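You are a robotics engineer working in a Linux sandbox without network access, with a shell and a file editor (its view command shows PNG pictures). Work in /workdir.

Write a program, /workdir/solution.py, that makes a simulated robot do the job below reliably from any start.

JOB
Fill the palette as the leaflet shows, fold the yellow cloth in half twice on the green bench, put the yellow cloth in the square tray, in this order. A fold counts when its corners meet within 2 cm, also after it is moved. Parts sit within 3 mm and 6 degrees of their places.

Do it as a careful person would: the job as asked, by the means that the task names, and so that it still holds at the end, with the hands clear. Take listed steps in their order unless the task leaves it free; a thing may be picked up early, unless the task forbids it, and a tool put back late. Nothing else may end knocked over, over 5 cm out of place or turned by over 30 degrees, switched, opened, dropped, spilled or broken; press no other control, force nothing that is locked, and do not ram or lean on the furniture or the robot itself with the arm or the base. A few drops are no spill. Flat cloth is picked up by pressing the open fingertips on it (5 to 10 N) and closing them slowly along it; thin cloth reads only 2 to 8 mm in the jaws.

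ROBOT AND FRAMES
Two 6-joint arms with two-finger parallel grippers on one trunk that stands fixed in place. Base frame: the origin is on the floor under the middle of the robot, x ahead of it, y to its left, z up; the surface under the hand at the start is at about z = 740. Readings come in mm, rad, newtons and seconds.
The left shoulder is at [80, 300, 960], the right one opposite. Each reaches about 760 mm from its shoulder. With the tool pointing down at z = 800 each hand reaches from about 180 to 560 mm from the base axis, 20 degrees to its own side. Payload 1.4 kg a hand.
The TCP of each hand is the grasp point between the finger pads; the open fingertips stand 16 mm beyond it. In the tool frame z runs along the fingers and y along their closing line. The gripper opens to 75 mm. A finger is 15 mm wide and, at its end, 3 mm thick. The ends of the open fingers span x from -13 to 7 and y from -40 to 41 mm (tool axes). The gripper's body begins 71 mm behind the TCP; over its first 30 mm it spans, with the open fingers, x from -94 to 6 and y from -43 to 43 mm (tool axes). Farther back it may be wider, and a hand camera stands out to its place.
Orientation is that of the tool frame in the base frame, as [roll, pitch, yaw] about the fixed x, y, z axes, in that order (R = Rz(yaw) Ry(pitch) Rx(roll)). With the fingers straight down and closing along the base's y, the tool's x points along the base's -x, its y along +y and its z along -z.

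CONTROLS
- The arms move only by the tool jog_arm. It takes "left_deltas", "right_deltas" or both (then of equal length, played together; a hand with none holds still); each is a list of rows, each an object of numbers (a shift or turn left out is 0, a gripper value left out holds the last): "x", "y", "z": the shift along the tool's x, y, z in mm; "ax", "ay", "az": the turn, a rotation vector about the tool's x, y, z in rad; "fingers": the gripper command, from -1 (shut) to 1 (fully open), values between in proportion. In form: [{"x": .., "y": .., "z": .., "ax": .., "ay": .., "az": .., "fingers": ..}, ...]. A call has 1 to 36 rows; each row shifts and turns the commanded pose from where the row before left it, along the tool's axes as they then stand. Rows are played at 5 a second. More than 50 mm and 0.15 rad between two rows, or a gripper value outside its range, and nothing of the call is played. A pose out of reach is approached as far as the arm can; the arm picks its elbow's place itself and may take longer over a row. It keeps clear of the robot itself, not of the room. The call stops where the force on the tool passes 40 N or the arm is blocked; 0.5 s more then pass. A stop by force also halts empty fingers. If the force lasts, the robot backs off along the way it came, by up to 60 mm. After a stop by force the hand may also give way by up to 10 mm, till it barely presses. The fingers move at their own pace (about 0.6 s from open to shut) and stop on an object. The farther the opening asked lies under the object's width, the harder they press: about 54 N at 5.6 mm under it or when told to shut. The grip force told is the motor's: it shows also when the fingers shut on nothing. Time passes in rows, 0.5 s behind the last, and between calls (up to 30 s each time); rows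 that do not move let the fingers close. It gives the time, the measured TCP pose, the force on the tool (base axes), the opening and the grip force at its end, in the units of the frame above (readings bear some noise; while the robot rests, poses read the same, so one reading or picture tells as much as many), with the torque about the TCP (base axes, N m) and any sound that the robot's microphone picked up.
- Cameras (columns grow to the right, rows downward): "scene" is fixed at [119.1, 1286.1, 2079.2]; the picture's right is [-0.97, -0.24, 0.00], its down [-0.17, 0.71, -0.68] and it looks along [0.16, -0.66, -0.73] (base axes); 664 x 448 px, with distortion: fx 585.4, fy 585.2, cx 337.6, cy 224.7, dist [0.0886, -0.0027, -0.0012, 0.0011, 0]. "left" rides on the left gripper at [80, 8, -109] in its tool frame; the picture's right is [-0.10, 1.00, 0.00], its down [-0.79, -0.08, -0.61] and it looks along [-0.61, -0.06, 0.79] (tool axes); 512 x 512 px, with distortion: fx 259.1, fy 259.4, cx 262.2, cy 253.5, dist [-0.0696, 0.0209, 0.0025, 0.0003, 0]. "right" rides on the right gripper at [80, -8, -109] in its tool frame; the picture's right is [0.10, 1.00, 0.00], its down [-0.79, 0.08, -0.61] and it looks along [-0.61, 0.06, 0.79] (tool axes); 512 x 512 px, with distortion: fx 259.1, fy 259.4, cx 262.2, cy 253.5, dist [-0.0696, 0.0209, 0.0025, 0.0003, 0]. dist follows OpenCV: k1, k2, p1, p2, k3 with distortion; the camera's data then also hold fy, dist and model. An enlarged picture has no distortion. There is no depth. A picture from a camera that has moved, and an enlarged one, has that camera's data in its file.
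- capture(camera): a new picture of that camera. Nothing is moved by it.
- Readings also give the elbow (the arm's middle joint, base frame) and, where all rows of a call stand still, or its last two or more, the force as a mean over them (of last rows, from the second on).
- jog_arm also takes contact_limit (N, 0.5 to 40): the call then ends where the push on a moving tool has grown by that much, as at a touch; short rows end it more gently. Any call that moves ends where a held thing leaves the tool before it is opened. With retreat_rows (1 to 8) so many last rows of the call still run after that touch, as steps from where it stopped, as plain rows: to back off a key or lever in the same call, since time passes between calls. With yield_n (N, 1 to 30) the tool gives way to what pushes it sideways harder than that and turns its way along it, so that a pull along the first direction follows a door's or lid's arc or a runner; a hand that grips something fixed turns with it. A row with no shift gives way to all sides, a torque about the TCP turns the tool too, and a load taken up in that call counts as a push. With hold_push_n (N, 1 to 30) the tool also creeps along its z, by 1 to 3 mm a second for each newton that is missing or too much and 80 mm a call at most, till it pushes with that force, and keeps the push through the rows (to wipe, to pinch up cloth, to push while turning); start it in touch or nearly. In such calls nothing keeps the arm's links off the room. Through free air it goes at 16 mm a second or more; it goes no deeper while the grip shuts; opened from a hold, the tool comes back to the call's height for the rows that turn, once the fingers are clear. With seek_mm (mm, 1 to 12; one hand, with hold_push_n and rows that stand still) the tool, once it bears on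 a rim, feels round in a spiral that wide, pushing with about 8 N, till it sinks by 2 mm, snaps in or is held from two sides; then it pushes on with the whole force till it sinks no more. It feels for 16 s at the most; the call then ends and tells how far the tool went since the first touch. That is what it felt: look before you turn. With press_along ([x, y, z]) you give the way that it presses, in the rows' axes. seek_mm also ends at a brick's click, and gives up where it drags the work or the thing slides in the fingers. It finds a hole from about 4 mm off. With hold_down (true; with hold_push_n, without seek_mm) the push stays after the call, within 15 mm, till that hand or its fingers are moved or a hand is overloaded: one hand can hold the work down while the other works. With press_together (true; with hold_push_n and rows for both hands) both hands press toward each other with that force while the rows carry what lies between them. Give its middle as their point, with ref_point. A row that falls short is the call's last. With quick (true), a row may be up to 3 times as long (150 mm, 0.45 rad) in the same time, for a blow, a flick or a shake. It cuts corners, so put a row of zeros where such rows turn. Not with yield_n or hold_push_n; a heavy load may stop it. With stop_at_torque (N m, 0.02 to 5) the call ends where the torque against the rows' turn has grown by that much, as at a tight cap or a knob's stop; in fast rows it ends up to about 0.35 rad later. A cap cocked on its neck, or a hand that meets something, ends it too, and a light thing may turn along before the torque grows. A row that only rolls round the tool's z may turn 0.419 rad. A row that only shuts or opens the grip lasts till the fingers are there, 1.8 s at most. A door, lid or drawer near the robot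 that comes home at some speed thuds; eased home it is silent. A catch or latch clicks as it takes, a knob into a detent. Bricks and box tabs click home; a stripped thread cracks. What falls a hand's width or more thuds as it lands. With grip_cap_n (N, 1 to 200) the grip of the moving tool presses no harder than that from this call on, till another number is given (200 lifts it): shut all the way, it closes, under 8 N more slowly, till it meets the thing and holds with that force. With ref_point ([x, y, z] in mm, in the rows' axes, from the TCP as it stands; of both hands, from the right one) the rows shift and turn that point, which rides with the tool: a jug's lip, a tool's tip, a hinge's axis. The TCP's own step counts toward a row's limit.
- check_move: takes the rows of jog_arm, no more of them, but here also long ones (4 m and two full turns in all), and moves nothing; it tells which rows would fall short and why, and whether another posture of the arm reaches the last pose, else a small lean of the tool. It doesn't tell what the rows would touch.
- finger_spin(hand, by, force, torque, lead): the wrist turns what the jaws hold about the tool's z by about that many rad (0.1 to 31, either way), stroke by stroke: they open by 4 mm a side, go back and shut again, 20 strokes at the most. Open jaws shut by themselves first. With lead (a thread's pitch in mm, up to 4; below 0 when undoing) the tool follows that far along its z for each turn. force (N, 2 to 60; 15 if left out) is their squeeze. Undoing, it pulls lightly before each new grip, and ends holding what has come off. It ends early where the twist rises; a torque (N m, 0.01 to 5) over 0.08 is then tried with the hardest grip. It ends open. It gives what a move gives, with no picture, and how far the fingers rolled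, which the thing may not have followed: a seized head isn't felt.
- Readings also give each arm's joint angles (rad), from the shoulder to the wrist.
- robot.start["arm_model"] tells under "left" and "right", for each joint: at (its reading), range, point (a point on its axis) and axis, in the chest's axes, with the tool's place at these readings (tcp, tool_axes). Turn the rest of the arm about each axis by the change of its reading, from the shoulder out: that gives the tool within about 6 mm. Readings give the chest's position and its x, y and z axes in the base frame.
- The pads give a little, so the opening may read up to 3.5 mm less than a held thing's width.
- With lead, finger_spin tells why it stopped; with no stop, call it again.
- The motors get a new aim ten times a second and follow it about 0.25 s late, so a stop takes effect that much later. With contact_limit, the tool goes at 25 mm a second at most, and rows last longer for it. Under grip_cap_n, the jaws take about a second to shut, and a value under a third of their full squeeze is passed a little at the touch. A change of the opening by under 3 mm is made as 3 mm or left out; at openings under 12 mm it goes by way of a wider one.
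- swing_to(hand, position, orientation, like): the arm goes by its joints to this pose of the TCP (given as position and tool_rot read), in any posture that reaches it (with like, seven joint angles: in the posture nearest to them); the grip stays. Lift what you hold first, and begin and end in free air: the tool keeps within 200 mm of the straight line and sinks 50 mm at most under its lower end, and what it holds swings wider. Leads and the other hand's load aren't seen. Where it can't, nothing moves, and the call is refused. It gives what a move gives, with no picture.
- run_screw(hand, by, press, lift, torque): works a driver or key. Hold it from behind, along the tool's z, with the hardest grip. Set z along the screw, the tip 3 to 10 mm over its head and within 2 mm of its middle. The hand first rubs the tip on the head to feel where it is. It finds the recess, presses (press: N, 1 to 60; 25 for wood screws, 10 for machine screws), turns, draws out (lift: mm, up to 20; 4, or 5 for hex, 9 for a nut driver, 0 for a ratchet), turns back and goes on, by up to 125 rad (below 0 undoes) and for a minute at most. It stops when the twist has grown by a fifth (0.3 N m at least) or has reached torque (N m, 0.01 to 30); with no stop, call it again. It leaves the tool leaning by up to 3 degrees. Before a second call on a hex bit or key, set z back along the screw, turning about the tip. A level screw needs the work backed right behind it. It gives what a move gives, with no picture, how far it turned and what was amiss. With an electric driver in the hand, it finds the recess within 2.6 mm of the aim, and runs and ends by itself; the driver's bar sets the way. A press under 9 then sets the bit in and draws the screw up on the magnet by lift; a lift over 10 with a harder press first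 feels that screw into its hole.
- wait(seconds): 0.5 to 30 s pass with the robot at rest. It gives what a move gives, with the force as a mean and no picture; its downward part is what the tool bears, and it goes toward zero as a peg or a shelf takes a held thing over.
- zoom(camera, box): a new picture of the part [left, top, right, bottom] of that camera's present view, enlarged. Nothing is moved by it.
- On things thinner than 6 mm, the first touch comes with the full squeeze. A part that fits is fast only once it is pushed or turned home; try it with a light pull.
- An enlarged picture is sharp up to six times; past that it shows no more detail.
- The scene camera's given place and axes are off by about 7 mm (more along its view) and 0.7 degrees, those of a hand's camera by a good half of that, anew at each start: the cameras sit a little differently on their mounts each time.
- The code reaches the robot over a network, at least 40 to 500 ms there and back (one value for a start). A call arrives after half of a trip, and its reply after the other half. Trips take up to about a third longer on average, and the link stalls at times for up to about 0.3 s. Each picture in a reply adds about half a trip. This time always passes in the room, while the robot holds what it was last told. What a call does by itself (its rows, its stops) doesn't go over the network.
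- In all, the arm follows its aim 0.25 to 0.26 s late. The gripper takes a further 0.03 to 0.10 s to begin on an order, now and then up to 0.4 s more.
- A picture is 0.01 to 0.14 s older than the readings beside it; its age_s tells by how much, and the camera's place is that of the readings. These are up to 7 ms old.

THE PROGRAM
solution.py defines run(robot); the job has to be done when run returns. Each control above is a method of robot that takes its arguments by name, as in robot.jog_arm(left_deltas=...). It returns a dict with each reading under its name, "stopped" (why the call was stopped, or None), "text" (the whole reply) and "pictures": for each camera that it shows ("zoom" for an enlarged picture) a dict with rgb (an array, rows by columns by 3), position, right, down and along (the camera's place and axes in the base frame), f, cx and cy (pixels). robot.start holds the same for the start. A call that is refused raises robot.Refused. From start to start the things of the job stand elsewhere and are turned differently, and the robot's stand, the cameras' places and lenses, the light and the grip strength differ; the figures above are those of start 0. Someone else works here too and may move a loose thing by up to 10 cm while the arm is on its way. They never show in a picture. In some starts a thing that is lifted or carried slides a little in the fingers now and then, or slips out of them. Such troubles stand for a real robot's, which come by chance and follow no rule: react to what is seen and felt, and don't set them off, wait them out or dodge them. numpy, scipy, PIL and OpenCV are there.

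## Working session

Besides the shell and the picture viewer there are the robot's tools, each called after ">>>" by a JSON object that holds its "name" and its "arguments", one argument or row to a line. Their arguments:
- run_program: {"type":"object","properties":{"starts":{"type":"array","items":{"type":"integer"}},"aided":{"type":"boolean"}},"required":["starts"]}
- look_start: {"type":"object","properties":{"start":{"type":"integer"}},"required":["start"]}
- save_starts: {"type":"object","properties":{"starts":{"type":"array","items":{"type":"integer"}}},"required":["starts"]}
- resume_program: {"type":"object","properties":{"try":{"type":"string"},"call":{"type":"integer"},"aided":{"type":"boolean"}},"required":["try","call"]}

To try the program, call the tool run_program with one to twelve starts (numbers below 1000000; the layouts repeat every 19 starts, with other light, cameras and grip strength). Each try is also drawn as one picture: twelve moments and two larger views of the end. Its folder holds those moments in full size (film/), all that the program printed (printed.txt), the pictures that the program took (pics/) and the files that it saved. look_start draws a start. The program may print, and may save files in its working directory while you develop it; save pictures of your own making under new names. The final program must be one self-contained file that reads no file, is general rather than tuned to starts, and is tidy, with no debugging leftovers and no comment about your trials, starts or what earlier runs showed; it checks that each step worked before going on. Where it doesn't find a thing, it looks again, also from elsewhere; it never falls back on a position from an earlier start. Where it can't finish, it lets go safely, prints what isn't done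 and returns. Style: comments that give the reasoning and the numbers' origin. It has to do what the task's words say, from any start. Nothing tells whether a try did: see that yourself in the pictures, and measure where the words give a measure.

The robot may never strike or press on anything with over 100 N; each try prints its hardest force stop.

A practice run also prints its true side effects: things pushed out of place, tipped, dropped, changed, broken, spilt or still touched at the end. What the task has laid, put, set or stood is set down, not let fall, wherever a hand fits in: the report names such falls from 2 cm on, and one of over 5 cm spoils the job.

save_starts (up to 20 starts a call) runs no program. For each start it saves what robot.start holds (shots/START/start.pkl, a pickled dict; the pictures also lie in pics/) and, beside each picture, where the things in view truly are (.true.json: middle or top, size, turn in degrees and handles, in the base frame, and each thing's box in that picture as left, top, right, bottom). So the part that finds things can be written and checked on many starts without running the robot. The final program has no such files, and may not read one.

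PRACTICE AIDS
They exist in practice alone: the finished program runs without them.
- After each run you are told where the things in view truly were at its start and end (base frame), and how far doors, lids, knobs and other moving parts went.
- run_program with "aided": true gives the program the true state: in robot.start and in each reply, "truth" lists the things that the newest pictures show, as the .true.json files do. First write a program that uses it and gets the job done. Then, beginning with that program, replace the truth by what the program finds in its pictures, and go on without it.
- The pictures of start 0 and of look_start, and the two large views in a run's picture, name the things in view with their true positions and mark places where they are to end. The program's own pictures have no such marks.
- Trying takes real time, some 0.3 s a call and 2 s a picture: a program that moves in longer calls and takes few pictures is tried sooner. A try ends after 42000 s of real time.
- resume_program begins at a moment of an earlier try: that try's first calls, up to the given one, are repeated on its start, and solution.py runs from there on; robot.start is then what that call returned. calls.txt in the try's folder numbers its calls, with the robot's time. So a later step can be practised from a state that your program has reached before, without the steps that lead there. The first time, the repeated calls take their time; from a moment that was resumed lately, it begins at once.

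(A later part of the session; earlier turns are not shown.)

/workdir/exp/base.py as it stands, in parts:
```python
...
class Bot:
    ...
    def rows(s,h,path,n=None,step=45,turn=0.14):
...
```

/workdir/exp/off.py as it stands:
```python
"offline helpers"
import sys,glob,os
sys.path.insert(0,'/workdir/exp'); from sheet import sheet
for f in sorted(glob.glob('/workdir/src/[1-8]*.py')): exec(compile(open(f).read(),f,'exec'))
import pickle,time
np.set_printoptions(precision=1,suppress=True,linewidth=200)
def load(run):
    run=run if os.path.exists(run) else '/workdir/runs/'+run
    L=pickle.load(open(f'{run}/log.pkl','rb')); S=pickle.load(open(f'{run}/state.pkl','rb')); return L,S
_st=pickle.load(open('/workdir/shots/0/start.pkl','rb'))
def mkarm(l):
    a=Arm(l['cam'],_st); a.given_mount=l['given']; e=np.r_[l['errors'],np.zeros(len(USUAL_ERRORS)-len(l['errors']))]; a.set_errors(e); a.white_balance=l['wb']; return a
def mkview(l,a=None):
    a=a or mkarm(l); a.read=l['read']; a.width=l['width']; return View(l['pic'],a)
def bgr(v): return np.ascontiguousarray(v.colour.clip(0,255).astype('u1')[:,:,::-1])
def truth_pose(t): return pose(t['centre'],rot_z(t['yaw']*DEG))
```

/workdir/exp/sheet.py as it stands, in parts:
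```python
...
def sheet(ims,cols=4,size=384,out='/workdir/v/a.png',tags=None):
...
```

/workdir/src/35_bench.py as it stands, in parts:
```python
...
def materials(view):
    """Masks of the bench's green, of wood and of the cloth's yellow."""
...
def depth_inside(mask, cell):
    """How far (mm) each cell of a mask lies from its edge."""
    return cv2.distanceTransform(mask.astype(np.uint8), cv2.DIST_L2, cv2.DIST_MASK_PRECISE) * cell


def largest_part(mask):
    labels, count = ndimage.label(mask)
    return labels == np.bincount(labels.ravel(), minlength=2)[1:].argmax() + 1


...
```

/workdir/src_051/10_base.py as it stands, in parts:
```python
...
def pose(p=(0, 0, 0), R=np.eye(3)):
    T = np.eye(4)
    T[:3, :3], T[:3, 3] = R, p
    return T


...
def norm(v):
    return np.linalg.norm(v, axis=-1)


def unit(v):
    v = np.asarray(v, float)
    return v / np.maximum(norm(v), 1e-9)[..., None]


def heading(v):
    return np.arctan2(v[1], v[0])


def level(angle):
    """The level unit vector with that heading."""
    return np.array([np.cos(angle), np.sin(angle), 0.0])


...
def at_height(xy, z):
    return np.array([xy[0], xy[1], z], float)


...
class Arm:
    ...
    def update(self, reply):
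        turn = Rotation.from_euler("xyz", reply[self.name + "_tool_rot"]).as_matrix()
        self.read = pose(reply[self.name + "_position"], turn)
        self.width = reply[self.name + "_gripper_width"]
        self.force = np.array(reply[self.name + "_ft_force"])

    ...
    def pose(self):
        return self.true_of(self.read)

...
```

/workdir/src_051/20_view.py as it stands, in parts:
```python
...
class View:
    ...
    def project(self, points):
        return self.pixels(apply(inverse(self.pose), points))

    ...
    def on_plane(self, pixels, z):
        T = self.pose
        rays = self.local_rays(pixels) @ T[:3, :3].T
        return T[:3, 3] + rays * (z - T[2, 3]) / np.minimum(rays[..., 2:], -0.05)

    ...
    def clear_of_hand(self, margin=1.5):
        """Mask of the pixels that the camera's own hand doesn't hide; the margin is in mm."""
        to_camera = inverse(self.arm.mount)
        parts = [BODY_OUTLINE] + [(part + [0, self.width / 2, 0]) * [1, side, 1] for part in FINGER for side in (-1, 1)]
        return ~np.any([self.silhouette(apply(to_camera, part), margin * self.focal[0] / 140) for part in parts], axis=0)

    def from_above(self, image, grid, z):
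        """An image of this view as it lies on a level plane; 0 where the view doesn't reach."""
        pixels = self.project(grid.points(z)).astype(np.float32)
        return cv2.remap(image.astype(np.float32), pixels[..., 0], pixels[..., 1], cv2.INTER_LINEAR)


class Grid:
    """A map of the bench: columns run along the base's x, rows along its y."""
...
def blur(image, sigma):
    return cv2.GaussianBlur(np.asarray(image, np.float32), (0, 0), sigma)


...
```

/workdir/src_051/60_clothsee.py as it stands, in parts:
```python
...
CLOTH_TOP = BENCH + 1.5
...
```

```bash
cd /workdir && cat > exp/vset.py <<'E'
exec(open('/workdir/exp/off.py').read())
import collections
out=[]
for d in sorted(glob.glob('/workdir/runs/0[45][0-9]_start*')):
    if int(os.path.basename(d)[:3])<int(sys.argv[1]) or not os.path.exists(d+'/log.pkl'): continue
    try: L=pickle.load(open(d+'/log.pkl','rb'))
    except Exception as e: continue
    for i,l in enumerate(L):
        if l['tag'] in('check1','stack','intray','check2') and l['cam']!='scene':
            f=l['pic']['f']; l=dict(l,run=os.path.basename(d),i=i,truth={k:v for k,v in l['truth'].items() if k in('yellow cloth','square tray')}); out.append(l)
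print(collections.Counter((l['run'][:3],l['tag'],l['cam'],int(l['pic']['f']/100)) for l in out))
pickle.dump(out,open(sys.argv[2],'wb'))
E
time python3 exp/vset.py 44 /tmp/vset.pkl; ls -la /tmp/vset.pkl; sed -n '/def look/,/^    def [a-z]*(/p' src/10_base.py | head -40; grep -n "def camera_on" -A14 src/30_calib.py
```

```text
Counter({('051', 'stack', 'left', 5): 34, ('051', 'check1', 'left', 5): 32, ('044', 'check1', 'left', 5): 26, ('044', 'check1', 'right', 5): 26, ('044', 'check1', 'left', 4): 26, ('044', 'check1', 'right', 4): 26, ('048', 'check1', 'left', 5): 26, ('048', 'check1', 'right', 5): 26, ('048', 'check1', 'left', 4): 26, ('048', 'check1', 'right', 4): 26, ('051', 'check1', 'right', 5): 26, ('049', 'check1', 'left', 5): 24, ('049', 'check1', 'right', 5): 24, ('049', 'check1', 'left', 4): 24, ('049', 'check1', 'right', 4): 24, ('050', 'stack', 'left', 5): 24, ('050', 'check1', 'left', 5): 22, ('050', 'check1', 'right', 5): 22, ('051', 'check1', 'left', 4): 20, ('051', 'check1', 'right', 4): 20, ('049', 'stack', 'left', 5): 18, ('049', 'stack', 'left', 4): 18, ('049', 'stack', 'right', 4): 18, ('050', 'check1', 'left', 4): 18, ('050', 'check1', 'right', 4): 18, ('050', 'intray', 'right', 5): 18, ('051', 'stack', 'left', 4): 16, ('051', 'stack', 'right', 4): 16, ('052', 'stack', 'left', 5): 16, ('052', 'stack', 'left', 4): 16, ('052', 'stack', 'right', 4): 16, ('049', 'intray', 'right', 5): 15, ('050', 'stack', 'left', 4): 12, ('050', 'stack', 'right', 4): 12, ('048', 'intray', 'right', 5): 6, ('044', 'stack', 'left', 5): 4, ('044', 'stack', 'left', 4): 4, ('044', 'stack', 'right', 4): 4, ('048', 'stack', 'left', 5): 4, ('048', 'stack', 'left', 4): 4, ('048', 'stack', 'right', 4): 4, ('046', 'check1', 'left', 5): 2, ('046', 'check1', 'right', 5): 2, ('046',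 'check1', 'left', 4): 2, ('046', 'check1', 'right', 4): 2, ('046', 'stack', 'left', 5): 2, ('047', 'check1', 'left', 4): 2, ('047', 'check1', 'right', 4): 2, ('047', 'stack', 'left', 5): 2, ('051', 'intray', 'left', 5): 2})
-rw-r--r-- 1 agent agent 613928266 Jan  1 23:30 /tmp/vset.pkl
    def look(self, arm, point=None, span=None):
        """A picture of a hand's camera; with a point, enlarged so that it is `span` mm wide there."""
        self.rest()  # a picture is older than the pose that comes with it
        if point is None:
            picture = self.robot.capture(camera=arm.name)["pictures"][arm.name]
        else:
            local = apply(inverse(arm.pose @ arm.mount), point)
            half = np.clip(span / 2 * arm.lens.focal[0] / norm(local), 43, 255)
            middle = np.clip(arm.lens.pixels(local), half, 512 - half)
            box = [int(v) for v in (*(middle - half), *(middle + half))]
            picture = self.robot.zoom(camera=arm.name, box=box)["pictures"]["zoom"]
        arm.read = camera_pose(picture) @ inverse(arm.given_mount)
        return View(picture, arm)


def finger_command(opening):
    return float(np.clip(2 * opening / JAW - 1, -1, 1))


def row(shift, turn, opening):
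    return dict(zip(("x", "y", "z", "ax", "ay", "az", "fingers"), map(float, [*shift, *turn, finger_command(opening)])))


def camera_pose(picture):
    axes = np.column_stack([picture["right"], picture["down"], picture["along"]])
    return pose(picture["position"], Rotation.from_matrix(axes).as_matrix())
116:def camera_on(arm, R, target, distance, ray=(0.0, -0.42)):
117-    """The TCP pose, turned as R, whose camera has `target` at that distance along a ray (x, y at depth 1)."""
118-    return pose(target - R @ apply(arm.mount, unit([*ray, 1]) * distance), R)
119-
120-
121-def calibration_poses(arm, palette, count):
122-    """Poses that see all the palette and, together, tell most about the arm's errors."""
123-    rng = np.random.default_rng(0)
124-    errors, candidates = arm.errors, []
125-    toward_palette = heading(palette[:3, 3] - arm.base)
126-    for _ in range(4000):
127-        R = hand_down(toward_palette + rng.uniform(-1.7, 1.7), rng.uniform(0, 0.9), rng.uniform(-np.pi, np.pi))
128-        T = camera_on(arm, R, palette[:3, 3], rng.uniform(220, 400), (rng.uniform(-0.5, 0.5), rng.uniform(-0.6, -0.35)))
129-        seen = apply(inverse(T @ arm.mount) @ palette, PALETTE_CORNERS)
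130-        rays = seen[:, :2] / seen[:, 2:]
real	0m9.029s
user	0m7.318s
sys	0m1.703s
```

```bash
cd /workdir && cat > exp/vset.py <<'E'
"vset.py FIRSTRUN LASTRUN: appends the inspection pictures of runs to v/set/"
exec(open('/workdir/exp/off.py').read())
os.makedirs('/workdir/v/set',exist_ok=True); n=0
class Jpg:
    def __init__(s,a): s.b=cv2.imencode('.jpg',np.ascontiguousarray(a),[cv2.IMWRITE_JPEG_QUALITY,98,cv2.IMWRITE_JPEG_SAMPLING_FACTOR,cv2.IMWRITE_JPEG_SAMPLING_FACTOR_444])[1]
    def __reduce__(s): return cv2.imdecode,(s.b,1)
for d in sorted(glob.glob('/workdir/runs/0[4-9][0-9]_start*')):
    if not int(sys.argv[1])<=int(os.path.basename(d)[:3])<=int(sys.argv[2]) or not os.path.exists(d+'/log.pkl'): continue
    try: L=pickle.load(open(d+'/log.pkl','rb'))
    except Exception as e: continue
    for i,l in enumerate(L):
        if l['tag'].rstrip('0123456789_') in('check','stack','intray') and l['cam']!='scene' and l['pic']['f']>500:
            l=dict(l,run=os.path.basename(d),i=i,truth={k:v for k,v in l['truth'].items() if k in('yellow cloth','square tray')}); l['pic']=dict(l['pic'],rgb=Jpg(l['pic']['rgb']))
            pickle.dump(l,open(f"/workdir/v/set/{l['run']}_{i:03d}.pkl",'wb')); n+=1
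print(n)
E
rm /tmp/vset.pkl; python3 exp/vset.py 44 52
cat > exp/v1.py <<'E'
exec(open('/workdir/exp/off.py').read())
fs=sorted(glob.glob('/workdir/v/set/*.pkl')); rows=[]
for f in fs:
    l=pickle.load(open(f,'rb')); C=np.array(l['truth']['yellow cloth']['own_corners']); v=mkview(l); mid=v.on_plane(np.array([256.,256.]),745)
    n=4 if l['tag']!='check1' else 2; C=C[np.argsort(norm(C-mid))[:n]]; rows.append((f,l['tag'],max(norm(a-b) for a in C for b in C),norm(C-mid).min()))
pickle.dump(rows,open('/tmp/rows.pkl','wb'))
for t in ('check1','stack','intray'): print(t,sorted(int(r[2]) for r in rows if r[1]==t))
E
time python3 exp/v1.py
```

```text
403
check1 [2, 2, 2, 2, 3, 3, 4, 4, 4, 4, 5, 5, 5, 5, 5, 5, 5, 5, 5, 5, 6, 6, 6, 6, 6, 6, 6, 6, 6, 6, 6, 6, 7, 7, 7, 7, 7, 7, 7, 7, 7, 7, 7, 7, 8, 8, 8, 8, 8, 8, 8, 8, 8, 8, 8, 8, 8, 8, 9, 9, 9, 9, 9, 9, 9, 9, 9, 9, 9, 9, 9, 9, 9, 9, 9, 9, 9, 9, 9, 9, 10, 10, 10, 10, 10, 10, 10, 10, 10, 10, 10, 10, 10, 10, 10, 10, 11, 11, 11, 11, 11, 11, 11, 11, 11, 11, 11, 11, 11, 11, 11, 11, 11, 11, 11, 11, 11, 11, 11, 11, 11, 11, 12, 12, 12, 12, 12, 12, 12, 12, 12, 12, 12, 12, 12, 12, 12, 12, 12, 12, 12, 12, 13, 13, 13, 13, 13, 13, 13, 13, 13, 13, 13, 13, 13, 13, 13, 13, 13, 13, 14, 14, 15, 15, 15, 15, 15, 15, 15, 15, 15, 15, 15, 15, 15, 15, 16, 16, 16, 16, 16, 16, 16, 16, 16, 16, 16, 16, 16, 16, 17, 17, 17, 17, 17, 17, 18, 18, 18, 18, 18, 18, 18, 18, 18, 18, 18, 18, 19, 19, 19, 19, 19, 19, 19, 19, 20, 20, 20, 20, 20, 20, 20, 20, 21, 21, 21, 21, 22, 22, 22, 22, 22, 22, 23, 23, 23, 23, 23, 23, 25, 25, 26, 26, 27, 27, 30, 30, 32, 32, 38, 38, 40, 40, 66, 66, 67, 67]
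stack [12, 12, 14, 14, 14, 14, 15, 15, 16, 16, 16, 16, 17, 17, 19, 19, 20, 20, 20, 20, 20, 20, 22, 22, 23, 23, 23, 23, 23, 23, 24, 24, 25, 25, 25, 25, 27, 27, 30, 30, 30, 30, 31, 31, 33, 33, 33, 33, 34, 34, 34, 34, 35, 35, 35, 35, 36, 36, 36, 36, 37, 37, 37, 37, 41, 41, 43, 43, 43, 43, 43, 43, 44, 44, 45, 45, 46, 46, 60, 60, 62, 62, 67, 67, 90, 90, 93, 93, 96, 96, 99, 99, 101, 101, 125, 125, 130, 130, 144, 144, 174, 174, 185, 185]
intray [19, 19, 19, 20, 20, 20, 21, 21, 21, 28, 28, 28, 30, 30, 30, 37, 37, 37, 41, 41, 41, 41, 41, 41, 42, 42, 42, 46, 46, 49, 49, 49, 94, 94, 94, 132, 132, 132, 182, 182, 182]
real	0m3.301s
user	0m2.974s
sys	0m0.515s
```

```bash
cd /workdir && cat > exp/v2.py <<'E'
exec(open('/workdir/exp/off.py').read())
rows=pickle.load(open('/tmp/rows.pkl','rb'))
def lines(v):
    g=np.log(v.colour[...,:2].sum(2)+20)
    out=0
    s=1.2
    xx,yy,xy=(ndimage.gaussian_filter(g,s,order=o) for o in ((0,2),(2,0),(1,1)))
    return abs(xx+yy)/2+np.hypot((xx-yy)/2,xy)
sel=[r for r in rows if r[1]==sys.argv[1] and r[2]<float(sys.argv[2])][int(sys.argv[3])::int(sys.argv[4])][:12]
ims=[];tags=[]
for f,t,d,_ in sel:
    l=pickle.load(open(f,'rb')); v=mkview(l); C=np.array(l['truth']['yellow cloth']['own_corners']); mid=v.on_plane(np.array([256.,256.]),745); c=v.project(C[norm(C-mid).argmin()]).astype(int)
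    x0=np.clip(c[0]-140,0,232); y0=np.clip(c[1]-70,0,232); cut=lambda a:np.ascontiguousarray(a[y0:y0+280,x0:x0+280])
    a=bgr(v)
    for p in v.project(C): cv2.circle(a,tuple(p.astype(int)),2,(0,0,255),-1)
    e=lines(v); ims+=[cut(a),cut(np.dstack([(e*255/0.02).clip(0,255).astype('u1')]*3))]; tags+=[f'{os.path.basename(f)[:-4]} {d:.0f}','']
sheet(ims,6,320,tags=tags)
E
python3 exp/v2.py stack 36 0 5
```

```text
(no output)
```

View /workdir/v/a.png

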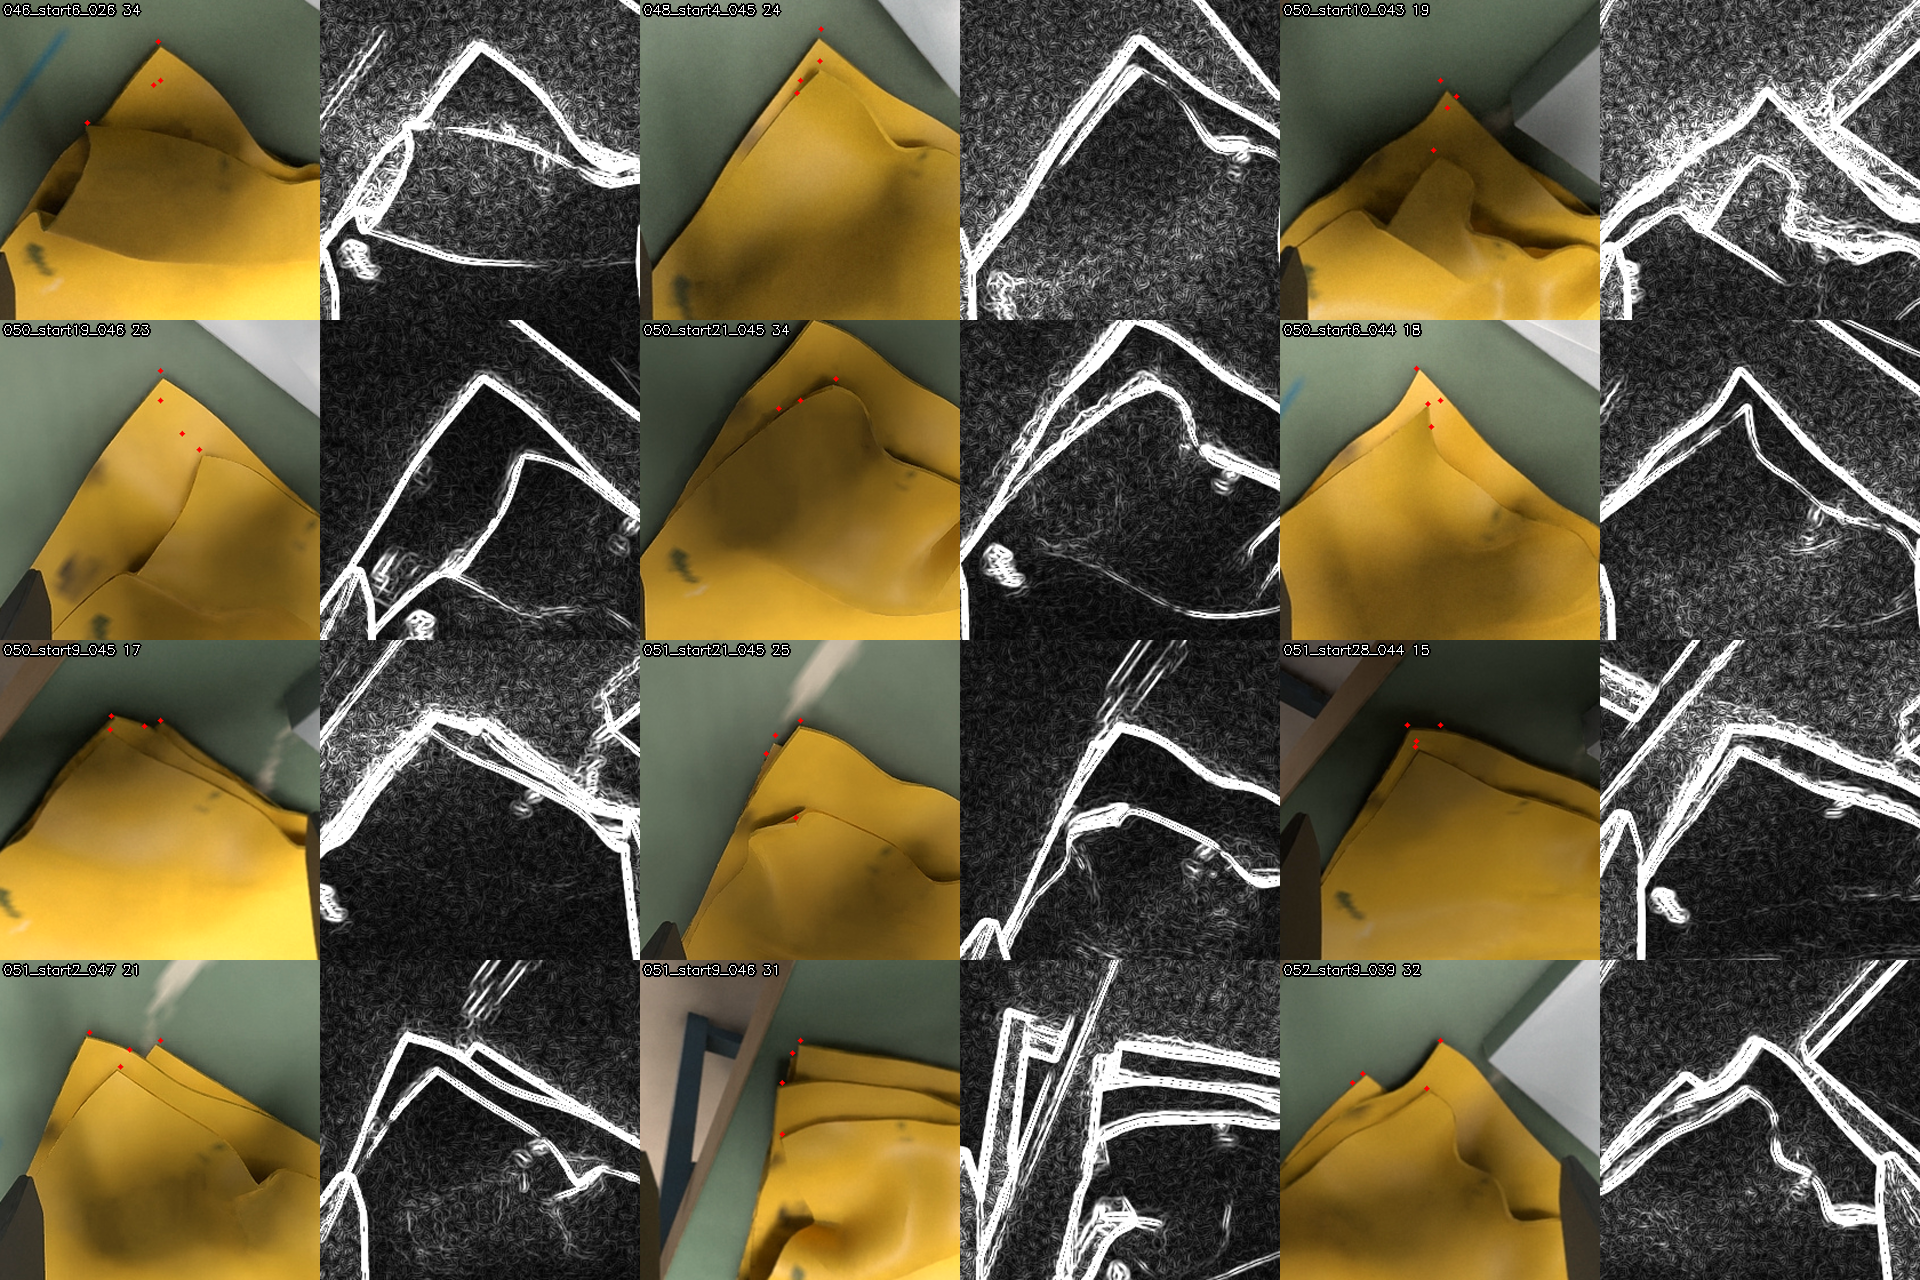

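```bash
cd /workdir && cat > exp/ver.py <<'E'
def rims_in(view, yellow):
    """Mask of the thin lines and sharp steps in the cloth; stains and shadows are softer or shorter."""
    bright = view.colour[..., :2].sum(2).astype(np.float32)
    bright = bright / np.sqrt(blur(bright, 6) + 20)  # grain grows with the root of the brightness
    x, y = np.mgrid[-9:10, -9:10]
    sharp = 0
    for angle in np.arange(12) * np.pi / 12:
        across, along = (x * np.cos(angle) + y * np.sin(angle)) / SA, (y * np.cos(angle) - x * np.sin(angle)) / SL
        bell = np.exp(-(across ** 2 + along ** 2) / 2)
        kernel = bell * (across ** 2 - (bell * across ** 2).sum() / bell.sum()) / bell.sum()
        sharp = np.maximum(sharp, abs(cv2.filter2D(bright, -1, kernel)))
    grain = np.median(sharp[yellow])
    labels, count = ndimage.label(sharp > max(K * grain, FLOOR))
    sizes = np.array([0] + [np.hypot(*[part.stop - part.start for part in box]) for box in ndimage.find_objects(labels)])
    DBG.update(grain=grain,sharp=sharp)
    return (sizes > 35)[labels]
SA,SL,K,FLOOR=1.2,3.5,3.0,0.05; DBG={}
def corner_gap(view, corner, outward):
    yellow = ndimage.binary_fill_holes(largest_part(ndimage.binary_opening(materials(view)[2], iterations=2)))
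    places = view.on_plane(np.dstack(np.indices(yellow.shape)[::-1])[::2,::2], CLOTH_TOP+4)
    places = cv2.resize(places,(512,512))
    near = norm(places - corner) < 75
    top = depth_inside(yellow & ~rims_in(view, yellow), 1) > 2.5
    top = largest_part(top & near)
    out = (places - corner) @ outward
    tip = places[top][out[top].argmax()] + outward * 2.5
    close = yellow & (norm(places - tip) < 45)
    ends = [places[close][(places[close] @ level(heading(outward) + turn)).argmax()] for turn in (-0.45, 0, 0.45)]
    DBG.update(top=top,yellow=yellow,pts=[tip]+ends)
    pts=np.array([tip]+ends); ray=unit(tip-view.pose[:3,3]); pts=pts-np.outer(pts@ray,ray)
    return norm(pts[:,None]-pts).max()
E
cat > exp/v3.py <<'E'
exec(open('/workdir/exp/off.py').read()); exec(open('/workdir/exp/ver.py').read())
rows=pickle.load(open('/tmp/rows.pkl','rb')); res=[]
for f,t,d,_ in rows:
    if t not in sys.argv[1].split(',') or d>70 or f.split('/')[-1][:3]=='044' and t=='stack': continue
    l=pickle.load(open(f,'rb')); v=mkview(l); C=np.array(l['truth']['yellow cloth']['own_corners']); mid=v.on_plane(np.array([256.,256.]),745)
    n=4 if t!='check1' else 2; C=C[np.argsort(norm(C-mid))[:n]]; c=C.mean(0); m=np.array(l['truth']['yellow cloth']['centre']); outward=level(np.pi*0.75*np.sign(c[1]-m[1]))
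    try: g=corner_gap(v,at_height(c,745),outward)
    except Exception as e: print(f,e); continue
    ray=unit(c-v.pose[:3,3]); P=C-np.outer(C@ray,ray); pd=norm(P[:,None]-P).max()
    a=bgr(v); a[DBG['top']^ndimage.binary_erosion(DBG['top'])]=(255,0,0)
    for p in v.project(C): cv2.circle(a,tuple(p.astype(int)),2,(0,0,255),-1)
    for p in v.project(np.array(DBG['pts'])): cv2.circle(a,tuple(p.astype(int)),3,(255,255,255),1)
    c=v.project(c).astype(int); x0=np.clip(c[0]-130,0,252); y0=np.clip(c[1]-90,0,252)
    res.append((os.path.basename(f)[:-4],d,pd,g,DBG['grain'],np.ascontiguousarray(a[y0:y0+260,x0:x0+260])))
pickle.dump(res,open('/tmp/res.pkl','wb'))
print(' '.join(f'{r[1]:.0f}/{r[2]:.0f}/{r[3]:.0f}' for r in sorted(res,key=lambda r:(r[1],r[0])))); print('grain',np.percentile([r[4] for r in res],[0,10,50,90,100])*100)
bad=sorted(res,key=lambda r:-abs(r[3]-r[2]))[:24]
sheet([r[5] for r in bad],6,300,tags=[f'{r[0][:3]}{r[0][9:]} {r[1]:.0f}/{r[2]:.0f}/{r[3]:.0f}' for r in bad])
E
time python3 exp/v3.py stack
```

```text
13/10/12 13/10/11 15/10/13 15/10/12 15/11/12 15/10/13 16/11/11 16/10/7 16/14/15 16/15/16 17/15/16 17/15/15 18/14/10 18/16/10 19/19/2 19/19/1 20/16/7 20/19/6 20/18/20 20/16/18 21/20/21 21/20/21 22/21/21 22/21/21 23/22/23 23/23/24 24/21/23 24/23/23 24/15/13 24/18/1 25/24/27 25/24/22 25/24/29 25/24/22 25/25/35 25/25/27 28/27/27 28/27/27 31/29/24 31/31/29 31/31/31 31/31/31 32/26/25 32/28/24 33/26/19 33/31/19 34/26/17 34/31/17 34/30/1 34/32/29 34/33/27 34/34/30 35/27/17 35/33/1 36/35/32 36/36/36 36/29/8 36/34/7 37/32/31 37/34/31 38/32/27 38/31/35 38/35/32 38/37/31 41/34/34 41/39/2 43/41/2 43/43/1 44/42/22 44/43/19 44/40/22 44/42/23 44/31/6 44/33/8 46/32/5 46/34/8 46/44/26 46/44/25 60/49/29 60/51/21 63/43/11 63/50/7 68/63/36 68/67/33
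grain [3.7 4.5 6.9 9.5 9.9]
real	0m20.916s
user	0m20.340s
sys	0m0.642s
```

View /workdir/v/a.png

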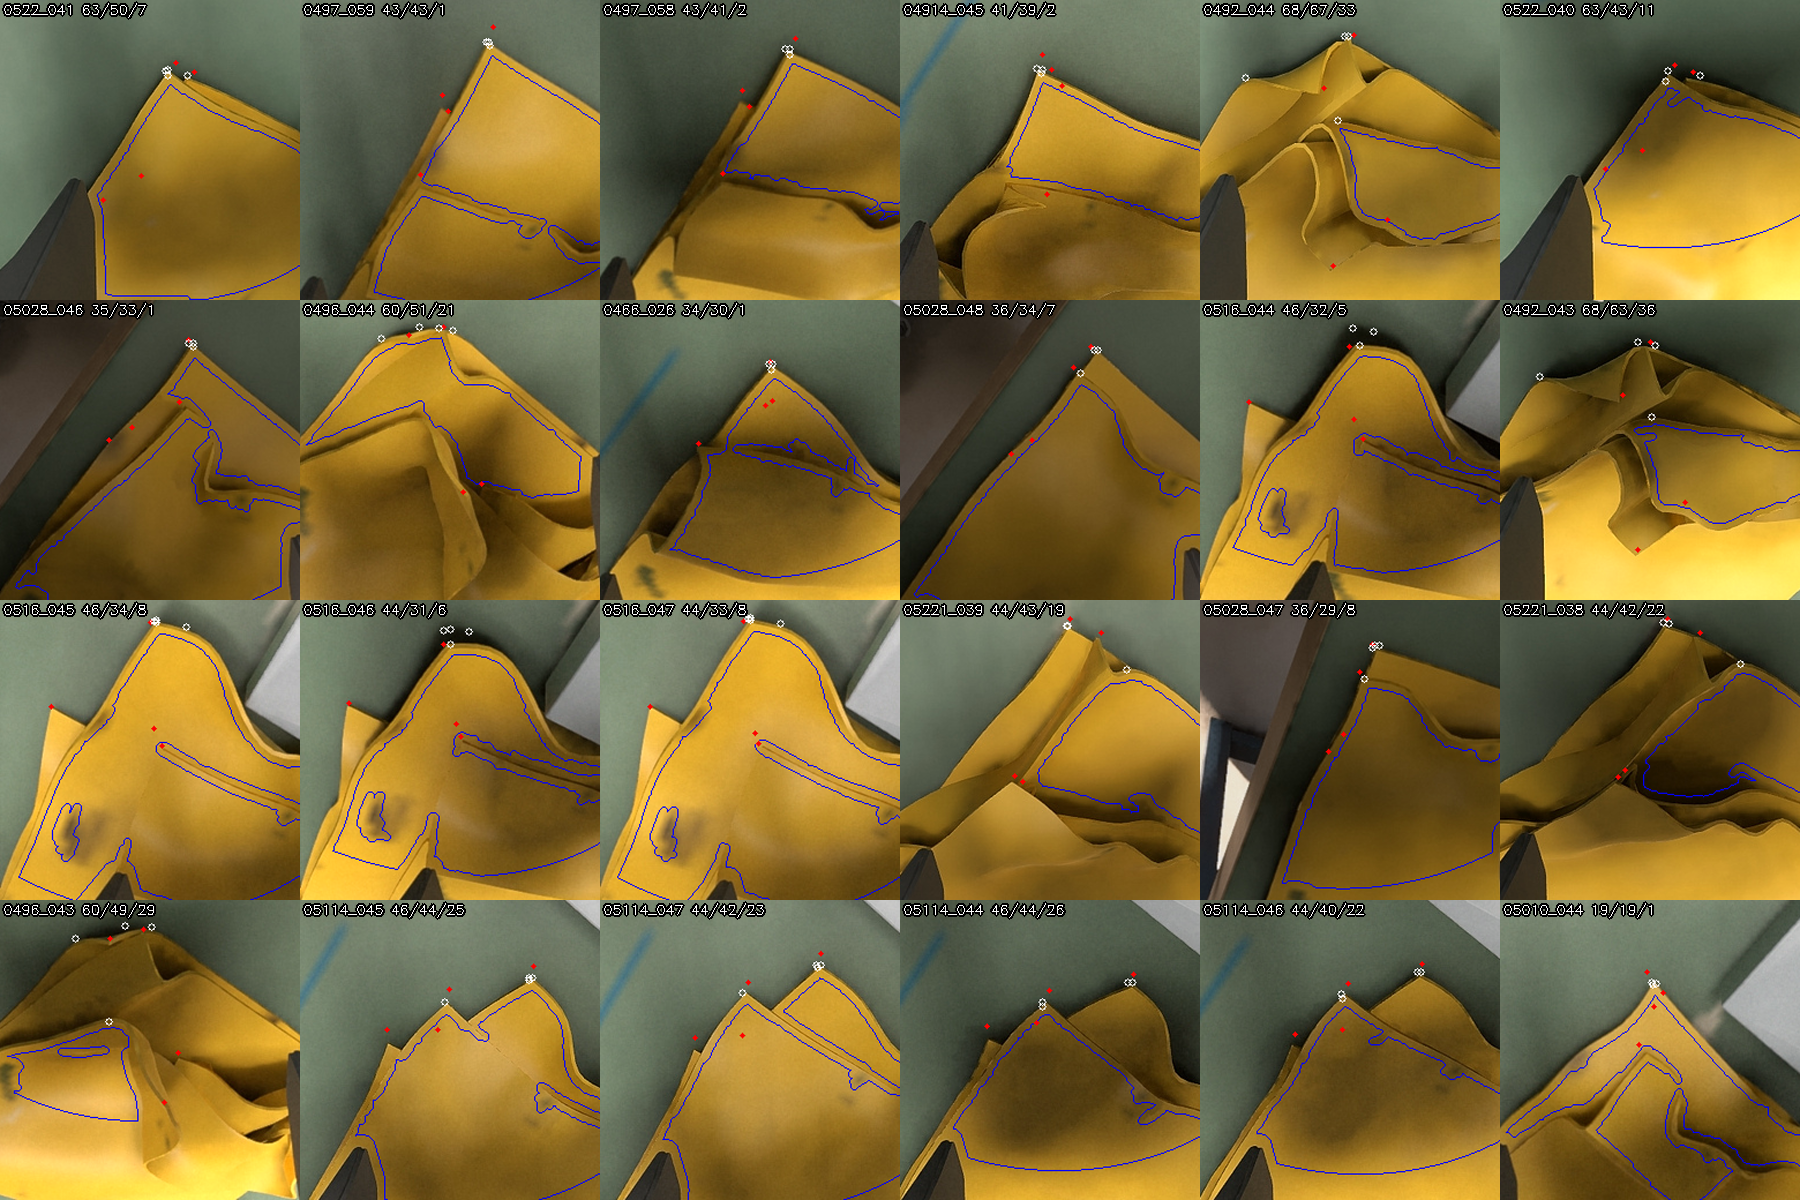

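```bash
cd /workdir && cat > exp/ver.py <<'E'
def rims_in(view, yellow):
    """Mask of the thin lines and sharp steps in the cloth; stains and shadows are softer or shorter."""
    bright = view.colour[..., :2].sum(2).astype(np.float32)
    bright = bright / np.sqrt(blur(bright, 6) + 20)  # grain grows with the root of the brightness
    x, y = np.mgrid[-9:10, -9:10]
    fine, soft = np.zeros((2,) + bright.shape)
    for angle in np.arange(12) * np.pi / 12:
        for sharp, width in ((fine, SA), (soft, 3.0)):
            across, along = (x * np.cos(angle) + y * np.sin(angle)) / width, (y * np.cos(angle) - x * np.sin(angle)) / SL
            bell = np.exp(-(across ** 2 + along ** 2) / 2)
            kernel = bell * (across ** 2 - (bell * across ** 2).sum() / bell.sum()) / bell.sum()
            np.maximum(sharp, abs(cv2.filter2D(bright, -1, kernel)), out=sharp)
    grain = np.median(fine[yellow])
    labels, count = ndimage.label(fine > K * grain + RS * ndimage.maximum_filter(soft, 5), np.ones((3, 3)))
    sizes = np.array([0] + [np.hypot(*[part.stop - part.start for part in box]) for box in ndimage.find_objects(labels)])
    DBG.update(grain=grain)
    return (sizes > SZ)[labels]
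SA,SL,K,RS,SZ,WH,WL=[float(os.environ.get(k,d)) for k,d in dict(SA=1.2,SL=3.5,K=2.0,RS=0.3,SZ=26,WH=0.42,WL=42).items()]; DBG={}
def corner_tips(view, corner, outward):
    yellow = ndimage.binary_fill_holes(largest_part(ndimage.binary_opening(materials(view)[2], iterations=2)))
    grid, z = Grid(corner - 100, corner + 100, 0.5), CLOTH_TOP + 4
    places = grid.points(z)
    rims = rims_in(view, yellow); DBG['rims']=rims
    cloth = view.from_above(yellow, grid, z) > 0.5
    hidden = view.from_above(view.clear_of_hand(4), grid, z) < 0.5
    smooth = cloth & (view.from_above(rims, grid, z) < 0.3)
    wedge = np.zeros((201, 201), np.uint8)
    cv2.fillConvexPoly(wedge, np.round([(100 - 2 * length * level(heading(outward) + turn))[:2] for length, turn in ((0, 0), (WL, -WH), (WL, WH))]).astype(np.int32), 1)
    fits = smooth & (cv2.filter2D((~smooth & ~hidden).astype(np.float32), -1, wedge.astype(np.float32)) < 2.5)
    if not fits.any(): return np.array([corner, corner - outward * 99])
    tip = places[fits][(places[fits] @ outward).argmax()] + outward * 1.5
    outline = max(cv2.findContours(cloth.astype(np.uint8), cv2.RETR_EXTERNAL, cv2.CHAIN_APPROX_NONE)[0], key=len)[:, 0]
    points = places[outline[:, 1], outline[:, 0]]
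    share = blur(cloth, 5)[outline[:, 1], outline[:, 0]]
    seen = ~ndimage.binary_dilation(hidden, iterations=8)[outline[:, 1], outline[:, 0]] & (norm(points - corner) < 55)
    sharp = (share == ndimage.minimum_filter1d(share, 25, mode="wrap")) & (share < 0.40) & seen
    return np.vstack([tip, points[seen][(points[seen] @ outward).argmax()], points[sharp]])
def corner_gap(view, corner, outward):
    pts=corner_tips(view, corner, outward); DBG['pts']=pts
    ray=unit(pts[0]-view.pose[:3,3]); pts=pts-np.outer(pts@ray,ray)
    return norm(pts[:,None]-pts).max()
E
sed -i "s/a\[DBG\['top'\]^ndimage.binary_erosion(DBG\['top'\])\]=(255,0,0)/a[DBG['rims']]=a[DBG['rims']]\/\/2+np.array([128,0,0],'u1')/" exp/v3.py; time python3 exp/v3.py stack
```

```text
13/10/27 13/10/34 15/10/36 15/10/9 15/11/33 15/10/8 16/11/26 16/10/6 16/14/14 16/15/16 17/15/16 17/15/15 18/14/23 18/16/35 19/19/54 19/19/42 20/16/62 20/19/6 20/18/19 20/16/17 21/20/20 21/20/21 22/21/20 22/21/21 23/22/23 23/23/24 24/21/22 24/23/23 24/15/48 24/18/39 25/24/20 25/24/21 25/24/41 25/24/21 25/25/38 25/25/27 28/27/26 28/27/27 31/29/24 31/31/28 31/31/38 31/31/30 32/26/22 32/28/22 33/26/19 33/31/17 34/26/16 34/31/16 34/30/20 34/32/27 34/33/26 34/34/27 35/27/54 35/33/38 36/35/49 36/36/49 36/29/48 36/34/6 37/32/48 37/34/31 38/32/38 38/31/55 38/35/64 38/37/40 41/34/76 41/39/81 43/41/1 43/43/1 44/42/21 44/43/19 44/40/21 44/42/21 44/31/33 44/33/36 46/32/51 46/34/36 46/44/44 46/44/44 60/49/35 60/51/33 63/43/1 63/50/1 68/63/49 68/67/48
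grain [3.7 4.5 6.9 9.5 9.9]
real	0m34.259s
user	0m33.640s
sys	0m1.143s
```

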